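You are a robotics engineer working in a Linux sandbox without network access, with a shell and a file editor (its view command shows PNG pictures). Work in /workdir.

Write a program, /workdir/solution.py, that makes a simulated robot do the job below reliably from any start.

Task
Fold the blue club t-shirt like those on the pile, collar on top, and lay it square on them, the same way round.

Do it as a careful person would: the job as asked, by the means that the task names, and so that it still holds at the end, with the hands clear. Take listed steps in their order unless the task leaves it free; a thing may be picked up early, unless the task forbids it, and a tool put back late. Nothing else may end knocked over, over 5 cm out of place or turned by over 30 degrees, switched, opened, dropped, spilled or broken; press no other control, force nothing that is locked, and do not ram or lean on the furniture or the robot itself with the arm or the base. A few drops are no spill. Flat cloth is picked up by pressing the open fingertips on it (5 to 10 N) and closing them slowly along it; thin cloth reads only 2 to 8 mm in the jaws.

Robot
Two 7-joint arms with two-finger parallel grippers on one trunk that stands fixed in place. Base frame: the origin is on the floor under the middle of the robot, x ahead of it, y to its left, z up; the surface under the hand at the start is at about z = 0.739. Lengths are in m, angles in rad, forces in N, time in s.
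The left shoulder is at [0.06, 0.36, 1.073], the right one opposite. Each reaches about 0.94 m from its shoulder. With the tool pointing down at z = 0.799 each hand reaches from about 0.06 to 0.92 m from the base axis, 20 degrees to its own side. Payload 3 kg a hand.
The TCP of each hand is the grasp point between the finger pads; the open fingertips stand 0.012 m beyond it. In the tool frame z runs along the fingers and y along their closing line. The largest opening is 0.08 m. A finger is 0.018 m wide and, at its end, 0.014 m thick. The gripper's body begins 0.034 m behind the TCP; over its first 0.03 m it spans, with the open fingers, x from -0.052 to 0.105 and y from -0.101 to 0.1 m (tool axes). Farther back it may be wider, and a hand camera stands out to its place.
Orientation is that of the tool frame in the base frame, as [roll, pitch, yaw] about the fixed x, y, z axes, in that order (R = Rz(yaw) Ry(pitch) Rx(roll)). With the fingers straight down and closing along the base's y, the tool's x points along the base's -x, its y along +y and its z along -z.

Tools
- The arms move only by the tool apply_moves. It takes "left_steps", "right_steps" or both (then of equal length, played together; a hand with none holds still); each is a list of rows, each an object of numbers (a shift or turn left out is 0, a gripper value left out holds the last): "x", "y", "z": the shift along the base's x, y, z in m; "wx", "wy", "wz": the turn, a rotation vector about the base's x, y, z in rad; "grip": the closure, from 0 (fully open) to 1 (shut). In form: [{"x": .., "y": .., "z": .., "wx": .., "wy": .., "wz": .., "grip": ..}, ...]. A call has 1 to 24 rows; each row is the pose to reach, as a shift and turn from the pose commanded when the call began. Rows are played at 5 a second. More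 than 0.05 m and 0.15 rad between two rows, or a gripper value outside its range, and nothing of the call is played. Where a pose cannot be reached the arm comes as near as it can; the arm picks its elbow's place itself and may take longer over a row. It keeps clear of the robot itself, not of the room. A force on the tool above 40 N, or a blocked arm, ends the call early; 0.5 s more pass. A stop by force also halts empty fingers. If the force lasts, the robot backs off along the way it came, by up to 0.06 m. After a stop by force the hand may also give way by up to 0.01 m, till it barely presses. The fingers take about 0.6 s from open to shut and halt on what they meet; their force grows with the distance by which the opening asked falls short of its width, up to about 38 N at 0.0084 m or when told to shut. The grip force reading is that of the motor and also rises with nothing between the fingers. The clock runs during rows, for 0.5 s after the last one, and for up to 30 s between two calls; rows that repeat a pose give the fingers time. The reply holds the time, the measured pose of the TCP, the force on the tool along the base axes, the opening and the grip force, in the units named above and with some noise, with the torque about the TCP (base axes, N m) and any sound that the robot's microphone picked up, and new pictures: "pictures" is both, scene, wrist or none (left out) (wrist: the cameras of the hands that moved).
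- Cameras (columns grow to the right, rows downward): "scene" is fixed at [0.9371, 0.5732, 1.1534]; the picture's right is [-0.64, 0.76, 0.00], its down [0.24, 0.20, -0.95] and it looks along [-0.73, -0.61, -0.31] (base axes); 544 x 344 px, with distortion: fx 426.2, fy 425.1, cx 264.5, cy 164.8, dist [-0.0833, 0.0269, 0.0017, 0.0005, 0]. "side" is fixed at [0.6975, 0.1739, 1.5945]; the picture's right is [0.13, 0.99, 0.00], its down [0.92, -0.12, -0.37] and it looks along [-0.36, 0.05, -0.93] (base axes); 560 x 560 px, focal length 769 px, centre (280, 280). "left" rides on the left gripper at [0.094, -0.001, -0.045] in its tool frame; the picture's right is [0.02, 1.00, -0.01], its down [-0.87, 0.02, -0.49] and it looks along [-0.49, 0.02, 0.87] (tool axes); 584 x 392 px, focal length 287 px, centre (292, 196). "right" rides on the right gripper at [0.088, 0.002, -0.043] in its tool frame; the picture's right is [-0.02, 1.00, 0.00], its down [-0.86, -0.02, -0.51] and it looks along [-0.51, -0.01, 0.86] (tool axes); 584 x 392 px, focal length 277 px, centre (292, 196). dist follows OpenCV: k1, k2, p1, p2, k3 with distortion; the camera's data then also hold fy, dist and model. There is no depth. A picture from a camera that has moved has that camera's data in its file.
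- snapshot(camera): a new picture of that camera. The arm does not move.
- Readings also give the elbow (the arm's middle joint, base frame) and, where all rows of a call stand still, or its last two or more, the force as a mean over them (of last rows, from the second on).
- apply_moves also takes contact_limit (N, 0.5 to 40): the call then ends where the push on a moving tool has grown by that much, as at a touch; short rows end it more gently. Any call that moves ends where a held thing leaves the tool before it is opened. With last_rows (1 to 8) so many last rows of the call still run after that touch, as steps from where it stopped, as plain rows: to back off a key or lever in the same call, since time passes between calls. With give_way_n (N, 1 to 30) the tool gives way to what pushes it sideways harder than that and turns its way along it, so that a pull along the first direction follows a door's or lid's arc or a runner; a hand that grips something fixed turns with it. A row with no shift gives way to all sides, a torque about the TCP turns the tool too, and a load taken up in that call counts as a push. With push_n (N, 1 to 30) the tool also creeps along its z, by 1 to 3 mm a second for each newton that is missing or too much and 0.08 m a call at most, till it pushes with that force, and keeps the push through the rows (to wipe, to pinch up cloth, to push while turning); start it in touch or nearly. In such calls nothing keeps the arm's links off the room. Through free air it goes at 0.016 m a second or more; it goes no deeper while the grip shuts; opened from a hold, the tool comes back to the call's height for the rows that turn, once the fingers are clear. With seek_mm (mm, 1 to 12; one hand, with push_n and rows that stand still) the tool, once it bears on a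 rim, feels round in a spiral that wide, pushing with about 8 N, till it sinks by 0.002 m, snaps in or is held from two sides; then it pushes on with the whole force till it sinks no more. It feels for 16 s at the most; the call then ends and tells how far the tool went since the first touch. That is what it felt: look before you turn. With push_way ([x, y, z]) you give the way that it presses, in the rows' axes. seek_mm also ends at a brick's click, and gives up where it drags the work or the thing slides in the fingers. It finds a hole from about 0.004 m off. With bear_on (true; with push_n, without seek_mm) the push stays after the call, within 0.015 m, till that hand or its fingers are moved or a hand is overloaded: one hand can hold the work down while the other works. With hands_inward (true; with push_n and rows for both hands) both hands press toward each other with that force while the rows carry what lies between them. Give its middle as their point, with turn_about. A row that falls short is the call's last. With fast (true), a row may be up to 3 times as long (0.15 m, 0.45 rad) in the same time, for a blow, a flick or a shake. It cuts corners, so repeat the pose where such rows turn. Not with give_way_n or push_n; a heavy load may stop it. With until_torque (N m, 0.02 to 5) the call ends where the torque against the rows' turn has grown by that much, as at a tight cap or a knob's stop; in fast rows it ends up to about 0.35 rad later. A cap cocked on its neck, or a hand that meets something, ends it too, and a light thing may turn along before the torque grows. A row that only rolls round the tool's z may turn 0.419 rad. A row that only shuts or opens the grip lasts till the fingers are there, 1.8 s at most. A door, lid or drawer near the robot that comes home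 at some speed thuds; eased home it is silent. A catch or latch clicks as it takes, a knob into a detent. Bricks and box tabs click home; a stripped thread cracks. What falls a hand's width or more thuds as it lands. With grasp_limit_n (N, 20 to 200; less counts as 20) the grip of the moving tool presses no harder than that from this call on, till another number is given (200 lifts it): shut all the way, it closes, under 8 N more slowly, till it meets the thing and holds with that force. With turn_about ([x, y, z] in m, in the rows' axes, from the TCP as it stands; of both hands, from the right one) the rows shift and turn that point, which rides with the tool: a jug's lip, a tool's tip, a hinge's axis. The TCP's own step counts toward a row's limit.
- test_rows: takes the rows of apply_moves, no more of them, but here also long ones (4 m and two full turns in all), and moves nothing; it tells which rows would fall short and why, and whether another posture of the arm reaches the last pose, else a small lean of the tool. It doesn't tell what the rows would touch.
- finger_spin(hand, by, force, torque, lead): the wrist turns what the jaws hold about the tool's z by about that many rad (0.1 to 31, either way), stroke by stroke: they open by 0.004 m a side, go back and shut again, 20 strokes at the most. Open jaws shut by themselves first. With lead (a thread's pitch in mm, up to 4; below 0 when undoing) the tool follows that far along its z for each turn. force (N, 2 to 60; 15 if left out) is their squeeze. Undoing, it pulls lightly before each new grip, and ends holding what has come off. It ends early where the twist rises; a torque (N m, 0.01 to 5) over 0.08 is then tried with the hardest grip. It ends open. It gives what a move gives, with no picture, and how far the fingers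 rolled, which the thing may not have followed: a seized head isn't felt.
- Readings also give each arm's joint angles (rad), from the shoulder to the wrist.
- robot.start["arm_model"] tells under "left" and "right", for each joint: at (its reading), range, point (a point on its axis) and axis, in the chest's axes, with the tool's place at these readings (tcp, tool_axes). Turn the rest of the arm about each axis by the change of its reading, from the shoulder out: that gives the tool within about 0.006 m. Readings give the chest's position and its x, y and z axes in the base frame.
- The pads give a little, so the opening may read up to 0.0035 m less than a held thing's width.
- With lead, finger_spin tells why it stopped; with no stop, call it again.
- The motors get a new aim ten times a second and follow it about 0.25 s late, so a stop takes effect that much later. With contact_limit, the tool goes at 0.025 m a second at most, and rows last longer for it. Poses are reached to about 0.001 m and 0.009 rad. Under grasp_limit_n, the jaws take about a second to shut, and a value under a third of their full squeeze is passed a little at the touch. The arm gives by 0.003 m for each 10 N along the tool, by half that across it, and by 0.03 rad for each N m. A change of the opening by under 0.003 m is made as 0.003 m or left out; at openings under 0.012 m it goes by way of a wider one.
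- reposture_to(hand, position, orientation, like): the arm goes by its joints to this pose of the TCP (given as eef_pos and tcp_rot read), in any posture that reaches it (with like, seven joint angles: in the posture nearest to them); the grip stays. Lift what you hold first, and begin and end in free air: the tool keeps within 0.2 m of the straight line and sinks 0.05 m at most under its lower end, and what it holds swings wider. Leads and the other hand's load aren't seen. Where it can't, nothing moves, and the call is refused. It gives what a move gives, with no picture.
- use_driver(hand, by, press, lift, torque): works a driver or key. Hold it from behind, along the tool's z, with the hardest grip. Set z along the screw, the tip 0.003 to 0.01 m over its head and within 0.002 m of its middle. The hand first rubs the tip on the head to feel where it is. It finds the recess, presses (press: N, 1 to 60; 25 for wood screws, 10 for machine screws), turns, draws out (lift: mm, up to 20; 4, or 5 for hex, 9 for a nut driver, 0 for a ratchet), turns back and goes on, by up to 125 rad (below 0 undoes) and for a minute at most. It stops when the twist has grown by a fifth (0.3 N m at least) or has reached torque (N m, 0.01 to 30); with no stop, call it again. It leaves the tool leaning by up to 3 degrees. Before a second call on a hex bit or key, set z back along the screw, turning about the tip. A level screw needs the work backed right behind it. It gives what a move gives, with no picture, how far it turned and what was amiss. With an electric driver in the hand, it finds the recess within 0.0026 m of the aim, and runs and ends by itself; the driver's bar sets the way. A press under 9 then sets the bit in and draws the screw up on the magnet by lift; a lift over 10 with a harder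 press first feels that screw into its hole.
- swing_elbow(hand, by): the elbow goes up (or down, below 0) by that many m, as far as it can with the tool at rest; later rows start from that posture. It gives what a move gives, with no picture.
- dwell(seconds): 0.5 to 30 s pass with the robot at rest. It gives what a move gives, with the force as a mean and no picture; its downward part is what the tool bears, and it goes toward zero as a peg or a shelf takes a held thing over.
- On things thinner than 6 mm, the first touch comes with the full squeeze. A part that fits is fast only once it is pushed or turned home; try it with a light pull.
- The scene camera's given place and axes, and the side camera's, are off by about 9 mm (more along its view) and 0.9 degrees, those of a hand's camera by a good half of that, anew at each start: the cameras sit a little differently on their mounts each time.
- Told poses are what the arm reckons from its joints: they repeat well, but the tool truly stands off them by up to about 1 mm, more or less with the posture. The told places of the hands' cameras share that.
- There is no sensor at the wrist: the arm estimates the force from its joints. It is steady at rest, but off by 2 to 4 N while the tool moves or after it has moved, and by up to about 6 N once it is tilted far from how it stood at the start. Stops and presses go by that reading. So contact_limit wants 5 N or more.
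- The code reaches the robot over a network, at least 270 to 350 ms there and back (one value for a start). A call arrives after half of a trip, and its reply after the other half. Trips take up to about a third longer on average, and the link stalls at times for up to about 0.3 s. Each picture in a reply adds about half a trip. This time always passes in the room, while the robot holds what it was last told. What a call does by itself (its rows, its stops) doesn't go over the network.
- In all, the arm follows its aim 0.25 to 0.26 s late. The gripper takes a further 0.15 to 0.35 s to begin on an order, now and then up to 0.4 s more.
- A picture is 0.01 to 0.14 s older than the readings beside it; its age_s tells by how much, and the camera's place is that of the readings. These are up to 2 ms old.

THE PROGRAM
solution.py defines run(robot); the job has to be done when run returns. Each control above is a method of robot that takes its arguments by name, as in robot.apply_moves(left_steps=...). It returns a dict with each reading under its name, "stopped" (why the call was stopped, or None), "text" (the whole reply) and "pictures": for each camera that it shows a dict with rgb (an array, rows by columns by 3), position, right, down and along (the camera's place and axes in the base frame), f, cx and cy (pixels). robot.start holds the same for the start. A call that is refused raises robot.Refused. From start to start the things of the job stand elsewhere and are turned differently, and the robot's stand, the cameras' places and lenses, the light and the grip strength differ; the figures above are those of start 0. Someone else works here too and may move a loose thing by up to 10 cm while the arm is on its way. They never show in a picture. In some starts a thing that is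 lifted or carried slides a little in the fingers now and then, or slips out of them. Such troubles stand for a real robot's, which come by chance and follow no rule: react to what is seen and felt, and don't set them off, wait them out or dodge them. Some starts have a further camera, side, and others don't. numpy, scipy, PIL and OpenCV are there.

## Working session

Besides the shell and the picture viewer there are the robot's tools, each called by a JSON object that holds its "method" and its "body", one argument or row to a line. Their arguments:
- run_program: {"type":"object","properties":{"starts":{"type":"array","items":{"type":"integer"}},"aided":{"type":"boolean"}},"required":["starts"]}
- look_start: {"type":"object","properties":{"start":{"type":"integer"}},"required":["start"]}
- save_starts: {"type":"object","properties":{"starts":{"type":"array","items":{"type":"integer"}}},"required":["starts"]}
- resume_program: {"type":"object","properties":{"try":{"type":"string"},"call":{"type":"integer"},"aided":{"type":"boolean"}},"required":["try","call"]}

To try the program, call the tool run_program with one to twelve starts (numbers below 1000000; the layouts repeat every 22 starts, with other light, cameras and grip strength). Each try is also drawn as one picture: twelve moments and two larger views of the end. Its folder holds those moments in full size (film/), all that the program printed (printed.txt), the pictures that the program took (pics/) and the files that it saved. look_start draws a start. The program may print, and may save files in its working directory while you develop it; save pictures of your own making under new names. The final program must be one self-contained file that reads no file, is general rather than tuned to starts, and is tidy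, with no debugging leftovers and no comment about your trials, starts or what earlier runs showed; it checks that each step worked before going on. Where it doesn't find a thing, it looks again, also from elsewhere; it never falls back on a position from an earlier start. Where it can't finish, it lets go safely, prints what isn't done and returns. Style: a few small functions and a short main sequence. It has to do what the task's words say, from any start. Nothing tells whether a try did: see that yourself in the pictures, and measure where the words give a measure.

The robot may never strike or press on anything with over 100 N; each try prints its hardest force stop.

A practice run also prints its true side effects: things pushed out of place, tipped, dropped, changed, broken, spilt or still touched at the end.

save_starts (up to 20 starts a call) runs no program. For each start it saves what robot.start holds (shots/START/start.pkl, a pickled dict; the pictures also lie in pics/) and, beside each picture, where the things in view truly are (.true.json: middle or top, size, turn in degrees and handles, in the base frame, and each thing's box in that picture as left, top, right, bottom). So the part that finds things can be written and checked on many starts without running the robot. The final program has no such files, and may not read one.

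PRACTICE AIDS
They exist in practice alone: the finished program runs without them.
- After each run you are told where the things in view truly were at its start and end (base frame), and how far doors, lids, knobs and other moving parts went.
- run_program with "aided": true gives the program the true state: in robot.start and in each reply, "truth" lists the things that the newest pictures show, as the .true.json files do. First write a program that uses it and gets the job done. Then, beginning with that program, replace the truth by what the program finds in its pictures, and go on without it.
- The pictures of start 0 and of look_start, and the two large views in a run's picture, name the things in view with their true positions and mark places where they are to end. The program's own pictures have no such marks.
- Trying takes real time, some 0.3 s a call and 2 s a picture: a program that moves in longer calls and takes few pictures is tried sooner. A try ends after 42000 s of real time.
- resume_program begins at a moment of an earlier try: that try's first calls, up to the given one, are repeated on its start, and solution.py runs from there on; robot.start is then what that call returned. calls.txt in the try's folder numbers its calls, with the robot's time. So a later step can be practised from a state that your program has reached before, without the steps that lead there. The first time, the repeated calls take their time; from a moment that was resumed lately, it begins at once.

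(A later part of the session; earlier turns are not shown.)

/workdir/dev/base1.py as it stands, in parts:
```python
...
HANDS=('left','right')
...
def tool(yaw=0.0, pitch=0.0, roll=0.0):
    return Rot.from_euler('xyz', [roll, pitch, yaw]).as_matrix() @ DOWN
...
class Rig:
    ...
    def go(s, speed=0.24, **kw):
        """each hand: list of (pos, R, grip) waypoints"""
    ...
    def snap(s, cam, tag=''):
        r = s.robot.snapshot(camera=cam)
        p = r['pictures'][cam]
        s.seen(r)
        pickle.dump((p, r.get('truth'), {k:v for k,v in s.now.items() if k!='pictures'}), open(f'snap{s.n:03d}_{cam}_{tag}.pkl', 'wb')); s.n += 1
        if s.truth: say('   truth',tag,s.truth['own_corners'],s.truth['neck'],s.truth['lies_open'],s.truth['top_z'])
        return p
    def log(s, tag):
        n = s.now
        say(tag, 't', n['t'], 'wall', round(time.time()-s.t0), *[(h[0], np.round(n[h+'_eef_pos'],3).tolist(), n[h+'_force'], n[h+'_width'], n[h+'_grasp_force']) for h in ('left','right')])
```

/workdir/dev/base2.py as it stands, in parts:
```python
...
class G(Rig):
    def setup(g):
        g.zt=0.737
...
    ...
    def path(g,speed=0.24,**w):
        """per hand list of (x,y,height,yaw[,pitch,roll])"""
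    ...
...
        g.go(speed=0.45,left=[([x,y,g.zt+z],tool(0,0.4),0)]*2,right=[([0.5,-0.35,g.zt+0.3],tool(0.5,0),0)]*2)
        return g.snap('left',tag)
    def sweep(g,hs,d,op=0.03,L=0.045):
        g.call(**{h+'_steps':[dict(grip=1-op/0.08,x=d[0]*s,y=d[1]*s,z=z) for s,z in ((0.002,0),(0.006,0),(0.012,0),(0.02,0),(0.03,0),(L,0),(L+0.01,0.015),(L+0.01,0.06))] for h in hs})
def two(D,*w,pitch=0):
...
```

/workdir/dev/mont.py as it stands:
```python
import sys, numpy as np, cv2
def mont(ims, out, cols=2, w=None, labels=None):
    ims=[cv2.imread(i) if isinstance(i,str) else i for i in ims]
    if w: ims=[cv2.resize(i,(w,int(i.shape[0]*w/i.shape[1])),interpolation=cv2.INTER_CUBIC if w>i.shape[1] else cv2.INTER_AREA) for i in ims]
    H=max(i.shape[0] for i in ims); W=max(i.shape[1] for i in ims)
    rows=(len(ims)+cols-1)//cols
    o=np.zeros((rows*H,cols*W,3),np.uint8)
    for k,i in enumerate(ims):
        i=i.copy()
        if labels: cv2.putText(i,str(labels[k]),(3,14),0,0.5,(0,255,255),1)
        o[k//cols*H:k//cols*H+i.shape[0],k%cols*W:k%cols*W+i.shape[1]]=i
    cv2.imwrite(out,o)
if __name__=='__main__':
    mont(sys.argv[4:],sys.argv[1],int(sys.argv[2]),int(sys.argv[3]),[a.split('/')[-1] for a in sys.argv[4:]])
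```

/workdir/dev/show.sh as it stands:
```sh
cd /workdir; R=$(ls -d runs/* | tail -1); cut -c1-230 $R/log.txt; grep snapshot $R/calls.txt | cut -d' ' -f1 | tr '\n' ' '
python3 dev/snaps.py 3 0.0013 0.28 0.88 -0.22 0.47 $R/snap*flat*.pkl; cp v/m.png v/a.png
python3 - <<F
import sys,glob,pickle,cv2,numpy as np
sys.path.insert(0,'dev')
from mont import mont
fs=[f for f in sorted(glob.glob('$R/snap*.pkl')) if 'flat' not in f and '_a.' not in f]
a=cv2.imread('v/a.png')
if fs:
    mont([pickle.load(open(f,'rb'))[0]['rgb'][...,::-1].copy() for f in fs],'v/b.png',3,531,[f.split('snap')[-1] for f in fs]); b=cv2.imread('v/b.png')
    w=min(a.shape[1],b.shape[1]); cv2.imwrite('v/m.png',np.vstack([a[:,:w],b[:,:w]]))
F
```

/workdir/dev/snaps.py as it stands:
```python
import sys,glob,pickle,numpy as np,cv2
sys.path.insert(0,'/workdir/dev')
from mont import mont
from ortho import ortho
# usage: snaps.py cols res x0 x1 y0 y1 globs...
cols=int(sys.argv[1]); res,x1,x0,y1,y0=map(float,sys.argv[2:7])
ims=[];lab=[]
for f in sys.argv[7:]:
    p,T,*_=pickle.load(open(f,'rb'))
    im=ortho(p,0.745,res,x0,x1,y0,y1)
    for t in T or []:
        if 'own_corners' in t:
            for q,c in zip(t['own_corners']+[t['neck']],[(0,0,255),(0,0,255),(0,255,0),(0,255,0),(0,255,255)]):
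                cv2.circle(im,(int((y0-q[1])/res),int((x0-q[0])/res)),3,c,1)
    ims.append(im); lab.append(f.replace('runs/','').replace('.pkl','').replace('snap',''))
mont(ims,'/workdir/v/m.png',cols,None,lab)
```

```bash
bash /workdir/dev/show.sh
```

```text
   truth a [[0.55, 0.436, 0.751], [0.312, 0.214, 0.748], [0.514, -0.078, 0.746], [0.813, 0.174, 0.757]] [0.755, 0.012, 0.74] 0.88 0.769
pinched t 136.3 wall 37 ('l', [0.369, 0.232, 0.753], [2.5, -0.5, 8.7], 0.0021, 38.3) ('r', [0.659, -0.045, 0.752], [0.1, 1.1, 8.7], 0.0031, 37.6)
hang t 140.3 wall 65 ('l', [0.43, 0.254, 1.124], [1.6, -2.8, 0.5], 0.0021, 38.2) ('r', [0.429, -0.155, 1.125], [0.5, 0.9, 0.7], 0.0031, 37.7)
   truth z1 [[0.564, 0.245, 0.749], [0.697, 0.26, 0.859], [0.682, -0.093, 0.782], [0.517, -0.082, 0.738]] [0.717, -0.184, 0.822] 0.46 0.934
   truth flatstrip [[0.553, 0.251, 0.739], [0.489, 0.262, 0.739], [0.535, -0.089, 0.754], [0.516, -0.082, 0.738]] [0.528, -0.186, 0.739] 0.57 0.766
[[ 0.62   0.28 ]
 [ 0.423  0.253]
 [ 0.412 -0.165]
 [ 0.635 -0.178]]
pinched t 167.1 wall 219 ('l', [0.608, 0.041, 0.758], [0.1, -1.4, 8.4], 0.006, 6.2) ('r', [0.44, 0.042, 0.754], [0.0, 2.4, 8.0], 0.0052, 4.4)
  firm t 168.8 wall 235 ('l', [0.607, 0.042, 0.761], [0.1, -1.0, -0.2], 0.0055, 4.4) ('r', [0.44, 0.042, 0.758], [0.7, 1.3, 1.2], 0.0031, 38.0)
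hang t 171.2 wall 255 ('l', [0.612, -0.006, 1.007], [2.5, 1.2, -0.7], 0.0031, 38.2) ('r', [0.432, -0.009, 1.007], [-0.4, 1.5, 0.1], 0.0031, 38.6)
   truth h1 [[0.625, 0.041, 0.77], [0.481, 0.037, 0.786], [0.501, 0.003, 0.839], [0.664, 0.013, 0.809]] [0.551, -0.017, 0.767] 0.15 1.009
   truth h2 [[0.624, 0.109, 0.739], [0.481, 0.082, 0.739], [0.507, 0.114, 0.753], [0.68, 0.092, 0.746]] [0.559, 0.036, 0.747] 0.33 0.786
   truth flatpacket [[0.624, 0.11, 0.739], [0.48, 0.083, 0.739], [0.507, 0.114, 0.753], [0.681, 0.091, 0.746]] [0.557, 0.035, 0.746] 0.35 0.784
5 8 13 16 21 26 36 41 42 50 51 57 61 68 70 74 
```

View /workdir/v/m.png

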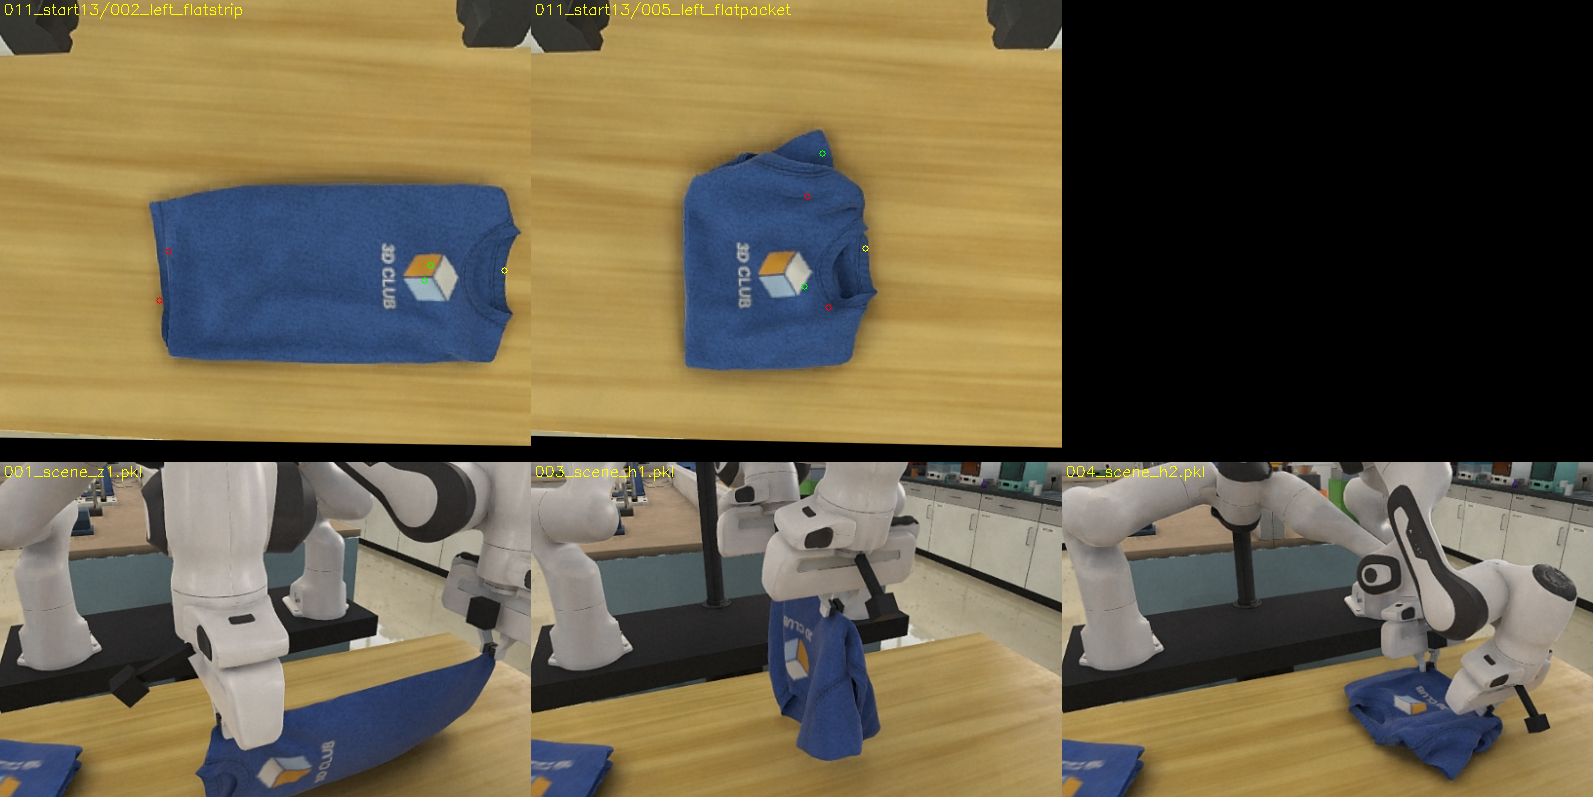

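```bash
cd /workdir; cat > dev/e8.py <<'E'
PC=np.array([0.533,-0.449]); U=np.array([0.899,-0.438]); V=np.array([0.438,0.899])
def half(g):
    c=np.array([0.524,0.045]); D=0.205
    g.go(speed=0.4,left=([c[0]+0.12,c[1]+0.1,g.zt+0.25],tool(-1.8)),right=([c[0]-0.12,c[1]-0.2,g.zt+0.25],tool(0.3)))
    g.pinch({'left':(c+[D/2,0],-3.13),'right':(c-[D/2,0],0)},0.045,up=0.004,pitch=-0.2)
    A=-1.56; D+=0.0; B=-0.453; t=PC+0.36*V-0.08*U
    g.path(**two(D,(c[0],c[1],0.27,A),(c[0]+0.05,c[1]-0.05,0.28,-1.0),(*(t+0.12*U),0.27,B),pitch=-0.2)); g.log('hang'); g.snap('scene','h1')
    g.path(speed=0.15,**two(D,(*(t+0.11*U),0.23,B),(*(t-0.11*U),0.045,B),(*(t-0.125*U),0.03,B),pitch=-0.2)); g.snap('scene','h2')
    g.sweep(HANDS,-U); g.look('flatpacket',0.56,-0.05,0.4)
def run(robot):
    g=G(robot); g.setup(); half(g)
E
sed -i 's/right=\[(\[0.5,-0.35,g.zt+0.3\]/right=[([0.5,-0.45,g.zt+0.3]/' dev/base2.py
sed -i 's/0.28 0.88 -0.22 0.47/0.28 0.88 ${1:--0.22} ${2:-0.47}/' dev/show.sh
cat dev/base1.py dev/base2.py dev/e8.py > solution.py
```

```text
(no output)
```

{"method": "resume_program", "body": {
  "try": "011_start13",
  "call": 61,
  "aided": true
}}

```text
start 13: the program crashed; ended at 171 s after 6 calls; force stops 0; side effects: club tee is still touched; picture: runs/012_start13/film.png
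truly, at the start (base frame, m): blue club t-shirt middle [0.581, -0.019, 0.767], its own corners (two of the hem, then the upper outer ends) [[0.501, -0.023, 0.739], [0.579, -0.049, 0.742], [0.596, -0.104, 0.738], [0.501, 0.049, 0.738]], the middle of its top edge [0.683, -0.011, 0.746], 18% lying open; folded club t-shirt middle [0.533, -0.449, 0.768], turned -116.0 degrees; folded club t-shirt middle [0.539, -0.456, 0.747], turned -119.0 degrees
truly, at the end (base frame, m): blue club t-shirt middle [0.553, 0.043, 0.885], its own corners (two of the hem, then the upper outer ends) [[0.602, 0.072, 0.788], [0.509, 0.074, 0.783], [0.496, 0.049, 0.824], [0.647, 0.065, 0.806]], the middle of its top edge [0.562, 0.016, 0.756], 15% lying open
Traceback (most recent call last):
  File "solution.py", line 139, in run
    g=G(robot); g.setup(); half(g)
                           ~~~~^^^
  File "solution.py", line 135, in half
    g.path(**two(D,(c[0],c[1],0.27,A),(c[0]+0.05,c[1]-0.05,0.28,-1.0),(*(t+0.12*U),0.27,B),pitch=-0.2)); g.log('hang'); g.snap('scene','h1')
    ~~~~~~^^^^^^^^^^^^^^^^^^^^^^^^^^^^^^^^^^^^^^^^^^^^^^^^^^^^^^^^^^^^^^^^^^^^^^^^^^^^^^^^^^^^^^^^^^^^^
  File "solution.py", line 114, in path
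    assert all(np.linalg.norm(g.pos(h)-o[h][-1][0])<0.03 for h in o), r['stopped']
           ~~~^^^^^^^^^^^^^^^^^^^^^^^^^^^^^^^^^^^^^^^^^^^^^^^^^^^^^^
AssertionError: None
```

```bash
bash /workdir/dev/show.sh -0.6 0.09
```

```text
stopped stopped in row 10 (right hand): the held thing left the tool; the commanded pose is now the measured one
pinched t 167.0 wall 85 ('l', [0.626, 0.043, 0.757], [-0.6, -0.2, 1.6], 0.0083, 2.1) ('r', [0.425, 0.046, 0.754], [0.9, 0.0, 2.0], 0.007, 0.2)
  firm t 168.2 wall 96 ('l', [0.625, 0.043, 0.764], [2.1, -0.5, -2.0], 0.0034, 38.0) ('r', [0.425, 0.045, 0.761], [1.4, 0.0, 0.2], 0.0034, 36.4)
short left 0.175 ['right hand out of reach, approached as far as the arm can: row 6 (row 6: the arm would meet the other arm; short by 0.014 m and 0.0 rad)', "left joints allow a turn about the tool's z of: [0.873, -0.873]", "righ
short right 0.382 ['right hand out of reach, approached as far as the arm can: row 6 (row 6: the arm would meet the other arm; short by 0.014 m and 0.0 rad)', "left joints allow a turn about the tool's z of: [0.873, -0.873]", "rig
5 8 13 16 21 26 36 41 42 50 51 57 61 Traceback (most recent call last):
  File "/workdir/dev/snaps.py", line 9, in <module>
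    p,T,*_=pickle.load(open(f,'rb'))
                       ~~~~^^^^^^^^
FileNotFoundError: [Errno 2] No such file or directory: 'runs/012_start13/snap*flat*.pkl'
```

View /workdir/v/m.png

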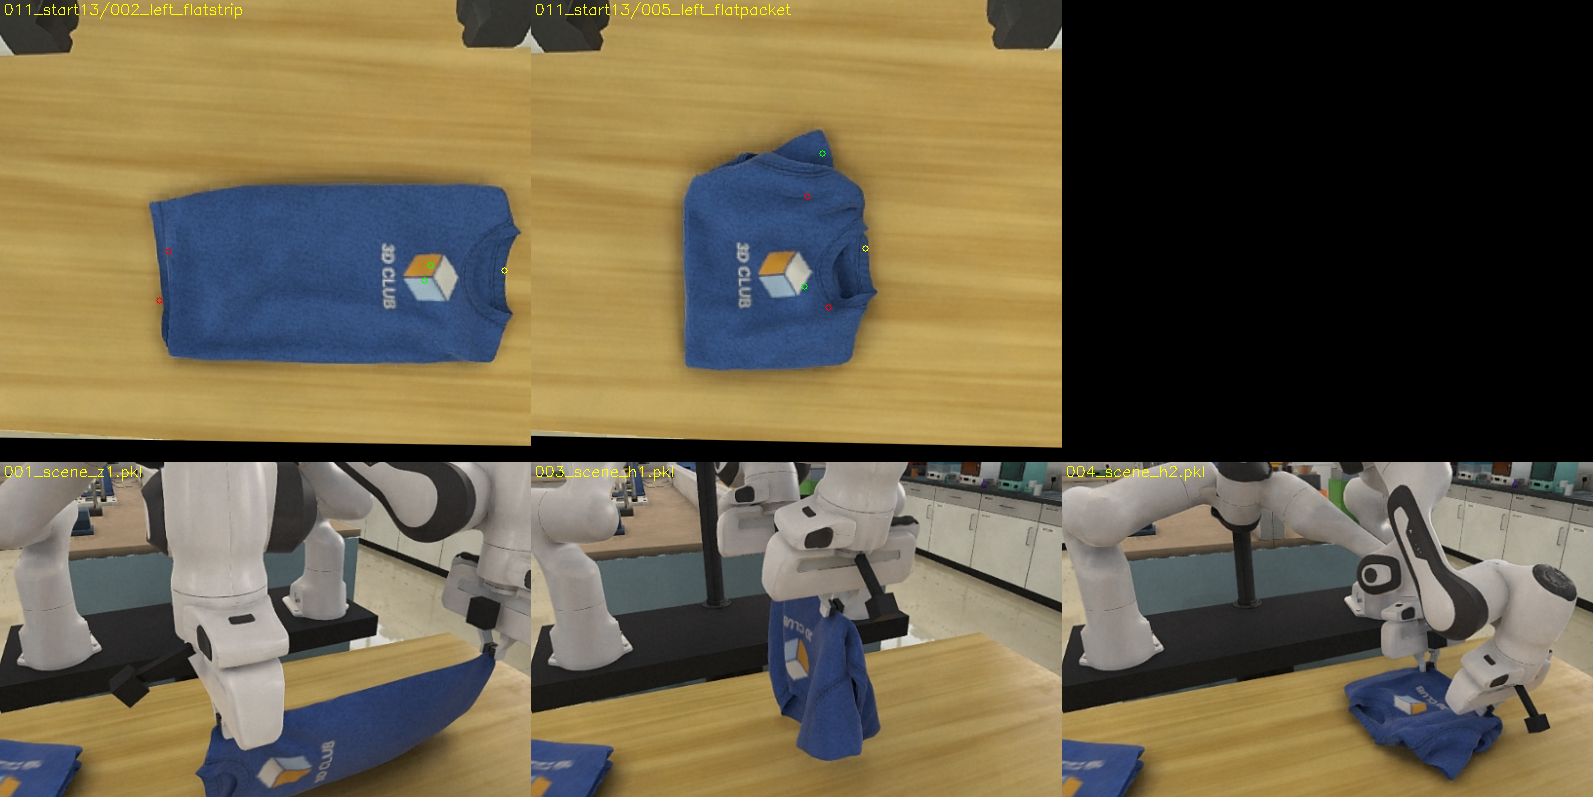

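```bash
cd /workdir; ls; ls dev runs; cat dev/base1.py dev/base2.py
```

```text
dev
pics
runs
shots
solution.py
start0
v
dev:
base0.py
base1.py
base2.py
e1.py
e2.py
e3.py
e4.py
e5.py
e6.py
e7.py
e8.py
mont.py
ortho.py
show.sh
snaps.py

runs:
003_start0
004_start1
004_start10
004_start11
004_start14
004_start18
004_start19
004_start21
004_start24
004_start4
004_start5
004_start8
004_start9
005_start1
005_start12
005_start13
005_start15
005_start2
005_start3
006_start13
007_start13
008_start13
009_start13
010_start13
011_start13
012_start13
import time, pickle
import numpy as np, cv2
from scipy import ndimage
from scipy.spatial.transform import Rotation as Rot

DOWN = np.diag([-1.0, 1.0, -1.0])
HANDS=('left','right')
SH={'left':np.array([0.06,0.36,1.073]),'right':np.array([0.06,-0.36,1.073])}
RES=0.002
GX,GY=np.meshgrid(np.arange(0.1,1.3,RES),np.arange(-0.9,0.9,RES),indexing='ij')
LOG=open('log.txt','w')
def say(*a):
    print(*a,file=LOG,flush=True)
def tool(yaw=0.0, pitch=0.0, roll=0.0):
    return Rot.from_euler('xyz', [roll, pitch, yaw]).as_matrix() @ DOWN
def stretch(h,p,R):
    d=np.array(p)-SH[h]; a=d@R[:,2]
    return np.hypot(a-0.207,np.linalg.norm(d-a*R[:,2])-0.088)
def lean(h,p,yaw,pitch=0.0):
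    for t in np.arange(0,1.3,0.05):
        for s in (-1,1):
            R=tool(yaw,pitch+s*t)
            if stretch(h,p,R)<0.70: return R
    return tool(yaw,pitch)
def ortho(p,z):
    d=np.stack([GX,GY,np.full_like(GX,z)],-1)-p['position']; w=np.maximum(d@p['along'],1e-3)
    u=(d@p['right'])/w*p['f']+p['cx']; v=(d@p['down'])/w*p['f']+p['cy']
    return cv2.remap(p['rgb'],u.astype('f4'),v.astype('f4'),cv2.INTER_LINEAR)
def blue(im):
    f=im.astype(float); return (f[...,2]-f[...,0])/(f[...,2]+f[...,0]+10)>0.2

class Rig:
    def __init__(s, robot):
        s.robot = robot; s.now = robot.start; s.n = 0; s.t0=time.time(); s.truth=None
        s.seen(robot.start)
    def seen(s,r):
        for t in r.get('truth') or []:
            if t['name'].startswith('blue'): s.truth=t
    def pos(s, h): return np.array(s.now[h + '_eef_pos'], float)
    def rot(s, h): return Rot.from_euler('xyz', s.now[h + '_tcp_rot']).as_matrix()
    def call(s, **kw):
        s.now = s.robot.apply_moves(**kw)
        if s.now['stopped']: say('stopped', s.now['stopped'])
        return s.now
    def go(s, speed=0.24, **kw):
        """each hand: list of (pos, R, grip) waypoints"""
        ways = {h: kw.pop(h) for h in HANDS if h in kw}
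        ways = {h:(w if isinstance(w,list) else [w]) for h,w in ways.items()}
        fast=speed>0.245; turn=0.35 if fast else 0.14
        if fast: kw['fast']=True
        path={h:[(s.pos(h),s.rot(h),None)] for h in ways}
        for k in range(len(next(iter(ways.values())))):
            d={};n=1
            for h,w in ways.items():
                p0,R0,_=path[h][-1]; p,R=w[k][:2]
                dp=np.zeros(3) if p is None else np.array(p)-p0
                v=np.zeros(3) if R is None else Rot.from_matrix(R@R0.T).as_rotvec()
                d[h]=(p0,R0,dp,v,w[k][2] if len(w[k])>2 else None); n=max(n,int(np.ceil(max(np.linalg.norm(dp)/speed*5,np.linalg.norm(v)/turn))))
            for h,(p0,R0,dp,v,g) in d.items():
                path[h]+=[(p0+dp*i/n,Rot.from_rotvec(v*i/n).as_matrix()@R0,g) for i in range(1,n+1)]
        N=len(path[h])
        for a in range(0,N-1,24):
            rows={}
            for h,pt in path.items():
                rows[h+'_steps']=[]
                for p,R,g in pt[a+1:a+25]:
                    r=dict(zip(('x','y','z','wx','wy','wz'),map(float,np.r_[p-pt[a][0],Rot.from_matrix(R@pt[a][1].T).as_rotvec()])))
                    if g is not None: r['grip']=g
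                    rows[h+'_steps'].append(r)
            r=s.call(**rows,**kw)
            if r['stopped']: break
        for h in path:
            e=np.linalg.norm(path[h][-1][0]-s.pos(h))
            if e>0.01 and not r['stopped']: say('short',h,round(e,3),[l for l in r['text'].split('\n') if ':' not in l[:45] or 'row' in l])
        return r
    def snap(s, cam, tag=''):
        r = s.robot.snapshot(camera=cam)
        p = r['pictures'][cam]
        s.seen(r)
        pickle.dump((p, r.get('truth'), {k:v for k,v in s.now.items() if k!='pictures'}), open(f'snap{s.n:03d}_{cam}_{tag}.pkl', 'wb')); s.n += 1
        if s.truth: say('   truth',tag,s.truth['own_corners'],s.truth['neck'],s.truth['lies_open'],s.truth['top_z'])
        return p
    def log(s, tag):
        n = s.now
        say(tag, 't', n['t'], 'wall', round(time.time()-s.t0), *[(h[0], np.round(n[h+'_eef_pos'],3).tolist(), n[h+'_force'], n[h+'_width'], n[h+'_grasp_force']) for h in ('left','right')])

def reach(h,p,R):
    d=np.array(p)-SH[h]; ax=np.cross([0,0,-1.0],d); ax/=np.linalg.norm(ax)
    for t in np.arange(0,1.7,0.03):
        Q=Rot.from_rotvec(ax*t).as_matrix()@R
        if stretch(h,p,Q)<0.695: break
    return Q
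def unit(v): return v/np.linalg.norm(v)
class G(Rig):
    def setup(g):
        g.zt=0.737
    def pinch(g,pts,opening=0.04,f=8,up=0,pitch=0.0):
        zt=g.zt
        g.go(speed=0.45,**{h:[([*xy,zt+0.10],lean(h,[*xy,zt+0.01],yaw,pitch),1-opening/0.08)]*2 for h,(xy,yaw) in pts.items()})
        g.go(**{h:([*xy,zt+0.022+up],lean(h,[*xy,zt+0.01],yaw,pitch)) for h,(xy,yaw) in pts.items()})
        r=[dict(grip=float(x),x=0.0003*(i%2*2-1)) for i,x in enumerate(np.linspace(1-opening/0.08,1,7)[1:])]
        g.call(**{h+'_steps':[{}]*5+r for h in pts},push_n=f); g.log('pinched')
        if min(g.now[h+'_grasp_force'] for h in pts)<20:
            g.call(**{h+'_steps':[dict(z=0.004,grip=1),dict(z=0.008,grip=1)] for h in pts}); g.log('  firm')
        assert all(g.now[h+'_width']>0.0008 for h in pts)
    def path(g,speed=0.24,**w):
        """per hand list of (x,y,height,yaw[,pitch,roll])"""
        o={}
        for h,l in w.items():
            o[h]=[]
            for q in l:
                p=[q[0],q[1],g.zt+q[2]]; o[h].append((p,reach(h,p,tool(*q[3:]))))
        r=g.go(speed=speed,**o)
        assert all(np.linalg.norm(g.pos(h)-o[h][-1][0])<0.03 for h in o), r['stopped']
        return r
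    def release(g,hs,op=0.03):
        g.call(**{h+'_steps':[dict(grip=1-op/0.08)] for h in hs})
        g.go(**{h:[(g.pos(h)-0.06*g.rot(h)[:,2],None)] for h in hs})
    def look(g,tag,x=0.56,y=0.1,z=0.5):
        g.go(speed=0.45,left=[([x,y,g.zt+z],tool(0,0.4),0)]*2,right=[([0.5,-0.45,g.zt+0.3],tool(0.5,0),0)]*2)
        return g.snap('left',tag)
    def sweep(g,hs,d,op=0.03,L=0.045):
        g.call(**{h+'_steps':[dict(grip=1-op/0.08,x=d[0]*s,y=d[1]*s,z=z) for s,z in ((0.002,0),(0.006,0),(0.012,0),(0.02,0),(0.03,0),(L,0),(L+0.01,0.015),(L+0.01,0.06))] for h in hs})
def two(D,*w,pitch=0):
    return {h:[(x-s*D/2*np.sin(a),y+s*D/2*np.cos(a),z,a-s*1.57,pitch) for x,y,z,a in w] for h,s in (('left',1),('right',-1))}
def frame(g):
    H=np.array(g.truth['own_corners'])[:2,:2]; M=H.mean(0); N=np.array(g.truth['neck'][:2]); a=unit(N-M); n=np.array([-a[1],a[0]]); n=-n if n[0]>0 else n
    return M,N,a,n
```

```bash
cd /workdir; cat dev/e3.py; echo ------; cat dev/e6.py; echo ------; cat dev/e7.py; echo ------; cat dev/e8.py; echo -----; cat dev/snaps.py dev/show.sh dev/mont.py
```

```text
def run(robot):
    g = Rig(robot)
    T=robot.start['truth']; piles=[t for t in T if t['name'].startswith('folded')]
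    zt=min(t['foot_top_z'][0] for t in piles)+0.002; pc=piles[0]['centre']
    c=g.truth['centre']
    def cloth(p):
        m=blue(ortho(p,zt+0.008))&(np.hypot(GX-pc[0],GY-pc[1])>0.2)&(abs(GY)<0.55)&(GX<0.95)
        l,n=ndimage.label(m); m=l==1+np.argmax(np.bincount(l.ravel())[1:])
        return np.c_[GX[m],GY[m]]
    def pinch(pts,opening=0.045):
        g.go(speed=0.45,**{h:[([*xy,zt+0.10],lean(h,[*xy,zt+0.01],yaw),1-opening/0.08)]*2 for h,(xy,yaw) in pts.items()})
        g.go(**{h:([*xy,zt+0.028],lean(h,[*xy,zt+0.01],yaw)) for h,(xy,yaw) in pts.items()}); g.log('over')
        g.call(**{h+'_steps':[{}]*4+[dict(grip=1)] for h in pts},push_n=8); g.log('pinched')
    X=0.58
    R=lean('right',[c[0],c[1],zt+0.03],0.5,-0.2)
    g.go(speed=0.45,right=[([c[0],c[1],zt+0.16],R,0.2)]*2,left=[([X,0.4,zt+0.35],tool(0,0.4))]*2)
    g.go(right=([c[0],c[1],zt+0.055],R)); g.log('in heap')
    g.call(right_steps=[dict(grip=1)]); g.log('heap')
    g.go(right=[([X,0.0,zt+0.55],tool(0.5,-0.3)),([X,0.25,zt+0.55],tool(0.9,-0.9))],left=[([X,0.5,zt+0.35],None)]*2); g.log('lifted'); g.snap('scene','hang1')
    g.go(right=[([X,0.15,zt+0.3],tool(0.9,-0.6)),([X,-0.15,zt+0.06],tool(1.2,-0.5)),([X,-0.2,zt+0.06],tool(1.2,-0.5))]); g.log('laid')
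    g.go(speed=0.45,right=[(None,None,0),(None,None),([X,-0.45,zt+0.35],tool(0,0.4))],left=[([X,0.1,zt+0.45],None)]*3)
    P=cloth(g.snap('left','strip1'))
    tip=P[P[:,1]>P[:,1].max()-0.02].mean(0); say('tip',tip)
    pinch({'left':(tip-[0,0.008],0)})
    g.go(left=[([X,0.05,zt+0.62],tool(-0.5,-0.5)),([X,-0.2,zt+0.62],tool(-0.9,-1.0))]); g.log('lifted'); g.snap('scene','hang2')
    g.go(left=[([X,-0.15,zt+0.5],tool(-0.9,-0.8)),([X,0.38,zt+0.06],tool(-1.5,-0.5)),([X,0.45,zt+0.06],tool(-1.5,-0.5))]); g.log('laid')
    g.go(speed=0.45,right=[([X,-0.02,zt+0.45],tool(0,0.4))]*2)
    P=cloth(g.snap('right','strip2'))
    tip=P[P[:,1]<P[:,1].min()+0.02].mean(0); say('tip',tip)
    pinch({'right':(tip+[0,0.008],1.57)})
    D=np.linalg.norm(g.pos('left')-g.pos('right')); say('D',D)
    def two(x,z,D,yc=0.1,tilt=0.6):
        o={}
        for h,s in (('left',1),('right',-1)):
            p=[x,yc+s*D/2,zt+z]
            for t in np.arange(0,1.2,0.05):
                R=Rot.from_rotvec([0,-t,0]).as_matrix()@tool(-s*1.57,-tilt)
                if stretch(h,p,R)<0.69: break
            o[h]=(p,R)
        return o
    def both(*w,**kw): return g.go(**{h:[a[h] for a in w] for h in HANDS},**kw)
    def release():
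        g.call(left_steps=[dict(grip=0.4)],right_steps=[dict(grip=0.4)])
        g.go(**{h:[(g.pos(h)-0.06*g.rot(h)[:,2],None)] for h in HANDS})
        g.go(speed=0.45,left=[([0.62,0.1,zt+0.52],tool(0,0.4),0)]*2,right=[([0.5,-0.3,zt+0.3],tool(0.5,0),0)]*2)
    both(two(X,0.42,D),two(0.78,0.42,D)); g.log('two'); g.snap('scene','hang3')
    both(two(0.76,0.34,D),two(0.48,0.05,D),two(0.44,0.04,D)); g.log('laid')
    release()
    g.snap('left','tri')
    S=sorted(g.truth['own_corners'][2:],key=lambda p:-p[1]); c=np.array(g.truth['centre'][:2])
    S=[np.array(s[:2]) for s in S]; S=[s+0.02*(c-s)/np.linalg.norm(c-s) for s in S]
    pinch({'left':(S[0],-1.0),'right':(S[1],1.0)})
    both(two(X,0.52,0.42)); g.log('two')
    for D in (0.46,0.48,0.50,0.52,0.54,0.56):
        both(two(X,0.52,D)); g.log('D %.2f'%D)
        if g.now['right_force'][1]-g.now['left_force'][1]>8: break
    g.snap('scene','hang4'); D-=0.015
    both(two(0.85,0.52,D),two(0.83,0.42,D),two(0.48,0.05,D),two(0.42,0.04,D)); g.log('laid')
    release(); g.snap('left','flat')
------
def flat(g):
    g.snap('left','a')
    H=np.array(sorted(g.truth['own_corners'][:2],key=lambda p:-p[1]))[:,:2]
    P=[H[0]+[-0.008,-0.025],H[1]+[-0.008,0.02]]
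    g.pinch({'left':(P[0],-1.57),'right':(P[1],1.57)},0.034)
    D=np.linalg.norm(P[0]-P[1])+0.003
    a=-0.75
    g.path(**two(D,(0.6,0.08,0.52,0),(0.70,0.04,0.52,-0.4),(0.78,0.0,0.50,a),(0.76,0.02,0.44,a),(0.63,0.14,0.25,a),(0.49,0.27,0.05,a),(0.46,0.30,0.018,a))); g.log('laid')
    g.sweep(HANDS,(-0.73,0.68)); g.look('flat')
def zlay(g):
    M,N,a,n=frame(g)
    P=[M+0.02*a+0.11*n,N-0.03*a+0.11*n]; yaw=np.arctan2(a[1],a[0])
    g.pinch({'left':(P[0],yaw),'right':(P[1],yaw+np.pi)},0.034)
    D=np.linalg.norm(P[0]-P[1])+0.003; x1=0.45; y=0.05; A=yaw+1.57; c=(P[0]+P[1])/2
    g.path(**two(D,(*(c-0.05*n),0.3,A),(x1+0.08,y,0.40,A/2),(x1+0.075,y,0.39,0))); g.log('hang'); g.snap('scene','hang')
    g.path(speed=0.15,**two(D,(x1+0.085,y,0.35,0),(x1+0.245,y,0.20,0))); g.snap('scene','z1')
    g.path(speed=0.15,**two(D,(x1+0.185,y,0.195,0),(x1+0.10,y,0.125,0))); g.snap('scene','z2')
    g.path(speed=0.15,**two(D,(x1+0.03,y,0.04,0),(x1+0.018,y,0.022,0))); g.snap('scene','z3')
    g.sweep(HANDS,(-1,0)); g.look('flatstrip')
def half(g):
    M,N,a,n=frame(g); c=np.array(g.truth['corners'])[:,:2].mean(0); yaw=np.arctan2(a[1],a[0])+1.57
    g.pinch({'left':(c,yaw)},0.04,up=0.003)
    g.path(left=[(c[0],c[1]-0.1,0.3,0)],right=[(0.5,-0.35,0.2,1.4,-0.8)]); g.snap('scene','h1'); g.snap('right','h1')
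    g.path(speed=0.15,left=[(c[0],c[1]-0.1,0.25,0),(c[0],c[1]+0.13,0.04,0),(c[0],c[1]+0.16,0.03,0)])
    g.sweep(['left'],(0,1)); g.look('flatpacket')
def run(robot):
    g=G(robot); g.setup(); flat(g); zlay(g); half(g)
------
def zlay(g):
    M,N,a,n=frame(g)
    P=[M+0.02*a+0.11*n,N-0.03*a+0.11*n]; yaw=np.arctan2(a[1],a[0])
    g.pinch({'left':(P[0],yaw),'right':(P[1],yaw+np.pi)},0.034)
    D=np.linalg.norm(P[0]-P[1])+0.008; x1=0.42; y=0.05; A=yaw+1.57; c=(P[0]+P[1])/2
    g.path(**two(D,(*(c-0.05*n),0.3,A),(x1+0.06,y,0.40,A/2),(x1+0.01,y,0.39,0))); g.log('hang')
    g.path(speed=0.15,**two(D,(x1+0.03,y,0.35,0),(x1+0.22,y,0.21,0),(x1+0.30,y,0.20,0))); g.snap('scene','z1')
    g.path(speed=0.15,**two(D,(x1+0.215,y,0.205,0),(x1+0.12,y,0.16,0),(x1+0.04,y,0.06,0),(x1+0.018,y,0.022,0)))
    g.sweep(HANDS,(-1,0)); g.look('flatstrip')
def half(g):
    M,N,a,n=frame(g); C=np.array(g.truth['corners'])[:,:2]; c=np.array([C[:,0].mean(),N[1]+0.228]); say(C)
    D=0.175
    g.go(speed=0.4,left=([c[0]+0.12,c[1]+0.1,g.zt+0.25],tool(-1.8)),right=([c[0]-0.12,c[1]-0.2,g.zt+0.25],tool(0.3)))
    g.pinch({'left':(c+[D/2,0],-3.13),'right':(c-[D/2,0],0)},0.04,up=0.004,pitch=-0.3)
    A=-1.56; D+=0.005
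    g.path(**two(D,(c[0],c[1],0.27,A),(c[0],c[1]-0.05,0.27,A),pitch=-0.3)); g.log('hang'); g.snap('scene','h1')
    g.path(speed=0.15,**two(D,(c[0],c[1]-0.04,0.23,A),(c[0],c[1]+0.19,0.04,A),(c[0],c[1]+0.21,0.03,A),pitch=-0.3)); g.snap('scene','h2')
    g.sweep(HANDS,(0,1)); g.go(speed=0.4,left=([c[0]+0.12,c[1]+0.3,g.zt+0.25],tool(-1.8)),right=([c[0]-0.12,c[1]-0.2,g.zt+0.25],tool(0.3))); g.look('flatpacket')
def run(robot):
    g=G(robot); g.setup(); g.snap('left','a'); zlay(g); half(g)
------
PC=np.array([0.533,-0.449]); U=np.array([0.899,-0.438]); V=np.array([0.438,0.899])
def half(g):
    c=np.array([0.524,0.045]); D=0.205
    g.go(speed=0.4,left=([c[0]+0.12,c[1]+0.1,g.zt+0.25],tool(-1.8)),right=([c[0]-0.12,c[1]-0.2,g.zt+0.25],tool(0.3)))
    g.pinch({'left':(c+[D/2,0],-3.13),'right':(c-[D/2,0],0)},0.045,up=0.004,pitch=-0.2)
    A=-1.56; D+=0.0; B=-0.453; t=PC+0.36*V-0.08*U
    g.path(**two(D,(c[0],c[1],0.27,A),(c[0]+0.05,c[1]-0.05,0.28,-1.0),(*(t+0.12*U),0.27,B),pitch=-0.2)); g.log('hang'); g.snap('scene','h1')
    g.path(speed=0.15,**two(D,(*(t+0.11*U),0.23,B),(*(t-0.11*U),0.045,B),(*(t-0.125*U),0.03,B),pitch=-0.2)); g.snap('scene','h2')
    g.sweep(HANDS,-U); g.look('flatpacket',0.56,-0.05,0.4)
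def run(robot):
    g=G(robot); g.setup(); half(g)
-----
import sys,glob,pickle,numpy as np,cv2
sys.path.insert(0,'/workdir/dev')
from mont import mont
from ortho import ortho
# usage: snaps.py cols res x0 x1 y0 y1 globs...
cols=int(sys.argv[1]); res,x1,x0,y1,y0=map(float,sys.argv[2:7])
ims=[];lab=[]
for f in sys.argv[7:]:
    p,T,*_=pickle.load(open(f,'rb'))
    im=ortho(p,0.745,res,x0,x1,y0,y1)
    for t in T or []:
        if 'own_corners' in t:
            for q,c in zip(t['own_corners']+[t['neck']],[(0,0,255),(0,0,255),(0,255,0),(0,255,0),(0,255,255)]):
                cv2.circle(im,(int((y0-q[1])/res),int((x0-q[0])/res)),3,c,1)
    ims.append(im); lab.append(f.replace('runs/','').replace('.pkl','').replace('snap',''))
mont(ims,'/workdir/v/m.png',cols,None,lab)
cd /workdir; R=$(ls -d runs/* | tail -1); cut -c1-230 $R/log.txt; grep snapshot $R/calls.txt | cut -d' ' -f1 | tr '\n' ' '
python3 dev/snaps.py 3 0.0013 0.28 0.88 ${1:--0.22} ${2:-0.47} $R/snap*flat*.pkl; cp v/m.png v/a.png
python3 - <<F
import sys,glob,pickle,cv2,numpy as np
sys.path.insert(0,'dev')
from mont import mont
fs=[f for f in sorted(glob.glob('$R/snap*.pkl')) if 'flat' not in f and '_a.' not in f]
a=cv2.imread('v/a.png')
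if fs:
    mont([pickle.load(open(f,'rb'))[0]['rgb'][...,::-1].copy() for f in fs],'v/b.png',3,531,[f.split('snap')[-1] for f in fs]); b=cv2.imread('v/b.png')
    w=min(a.shape[1],b.shape[1]); cv2.imwrite('v/m.png',np.vstack([a[:,:w],b[:,:w]]))
F
import sys, numpy as np, cv2
def mont(ims, out, cols=2, w=None, labels=None):
    ims=[cv2.imread(i) if isinstance(i,str) else i for i in ims]
    if w: ims=[cv2.resize(i,(w,int(i.shape[0]*w/i.shape[1])),interpolation=cv2.INTER_CUBIC if w>i.shape[1] else cv2.INTER_AREA) for i in ims]
    H=max(i.shape[0] for i in ims); W=max(i.shape[1] for i in ims)
    rows=(len(ims)+cols-1)//cols
    o=np.zeros((rows*H,cols*W,3),np.uint8)
    for k,i in enumerate(ims):
        i=i.copy()
        if labels: cv2.putText(i,str(labels[k]),(3,14),0,0.5,(0,255,255),1)
        o[k//cols*H:k//cols*H+i.shape[0],k%cols*W:k%cols*W+i.shape[1]]=i
    cv2.imwrite(out,o)
if __name__=='__main__':
    mont(sys.argv[4:],sys.argv[1],int(sys.argv[2]),int(sys.argv[3]),[a.split('/')[-1] for a in sys.argv[4:]])
```

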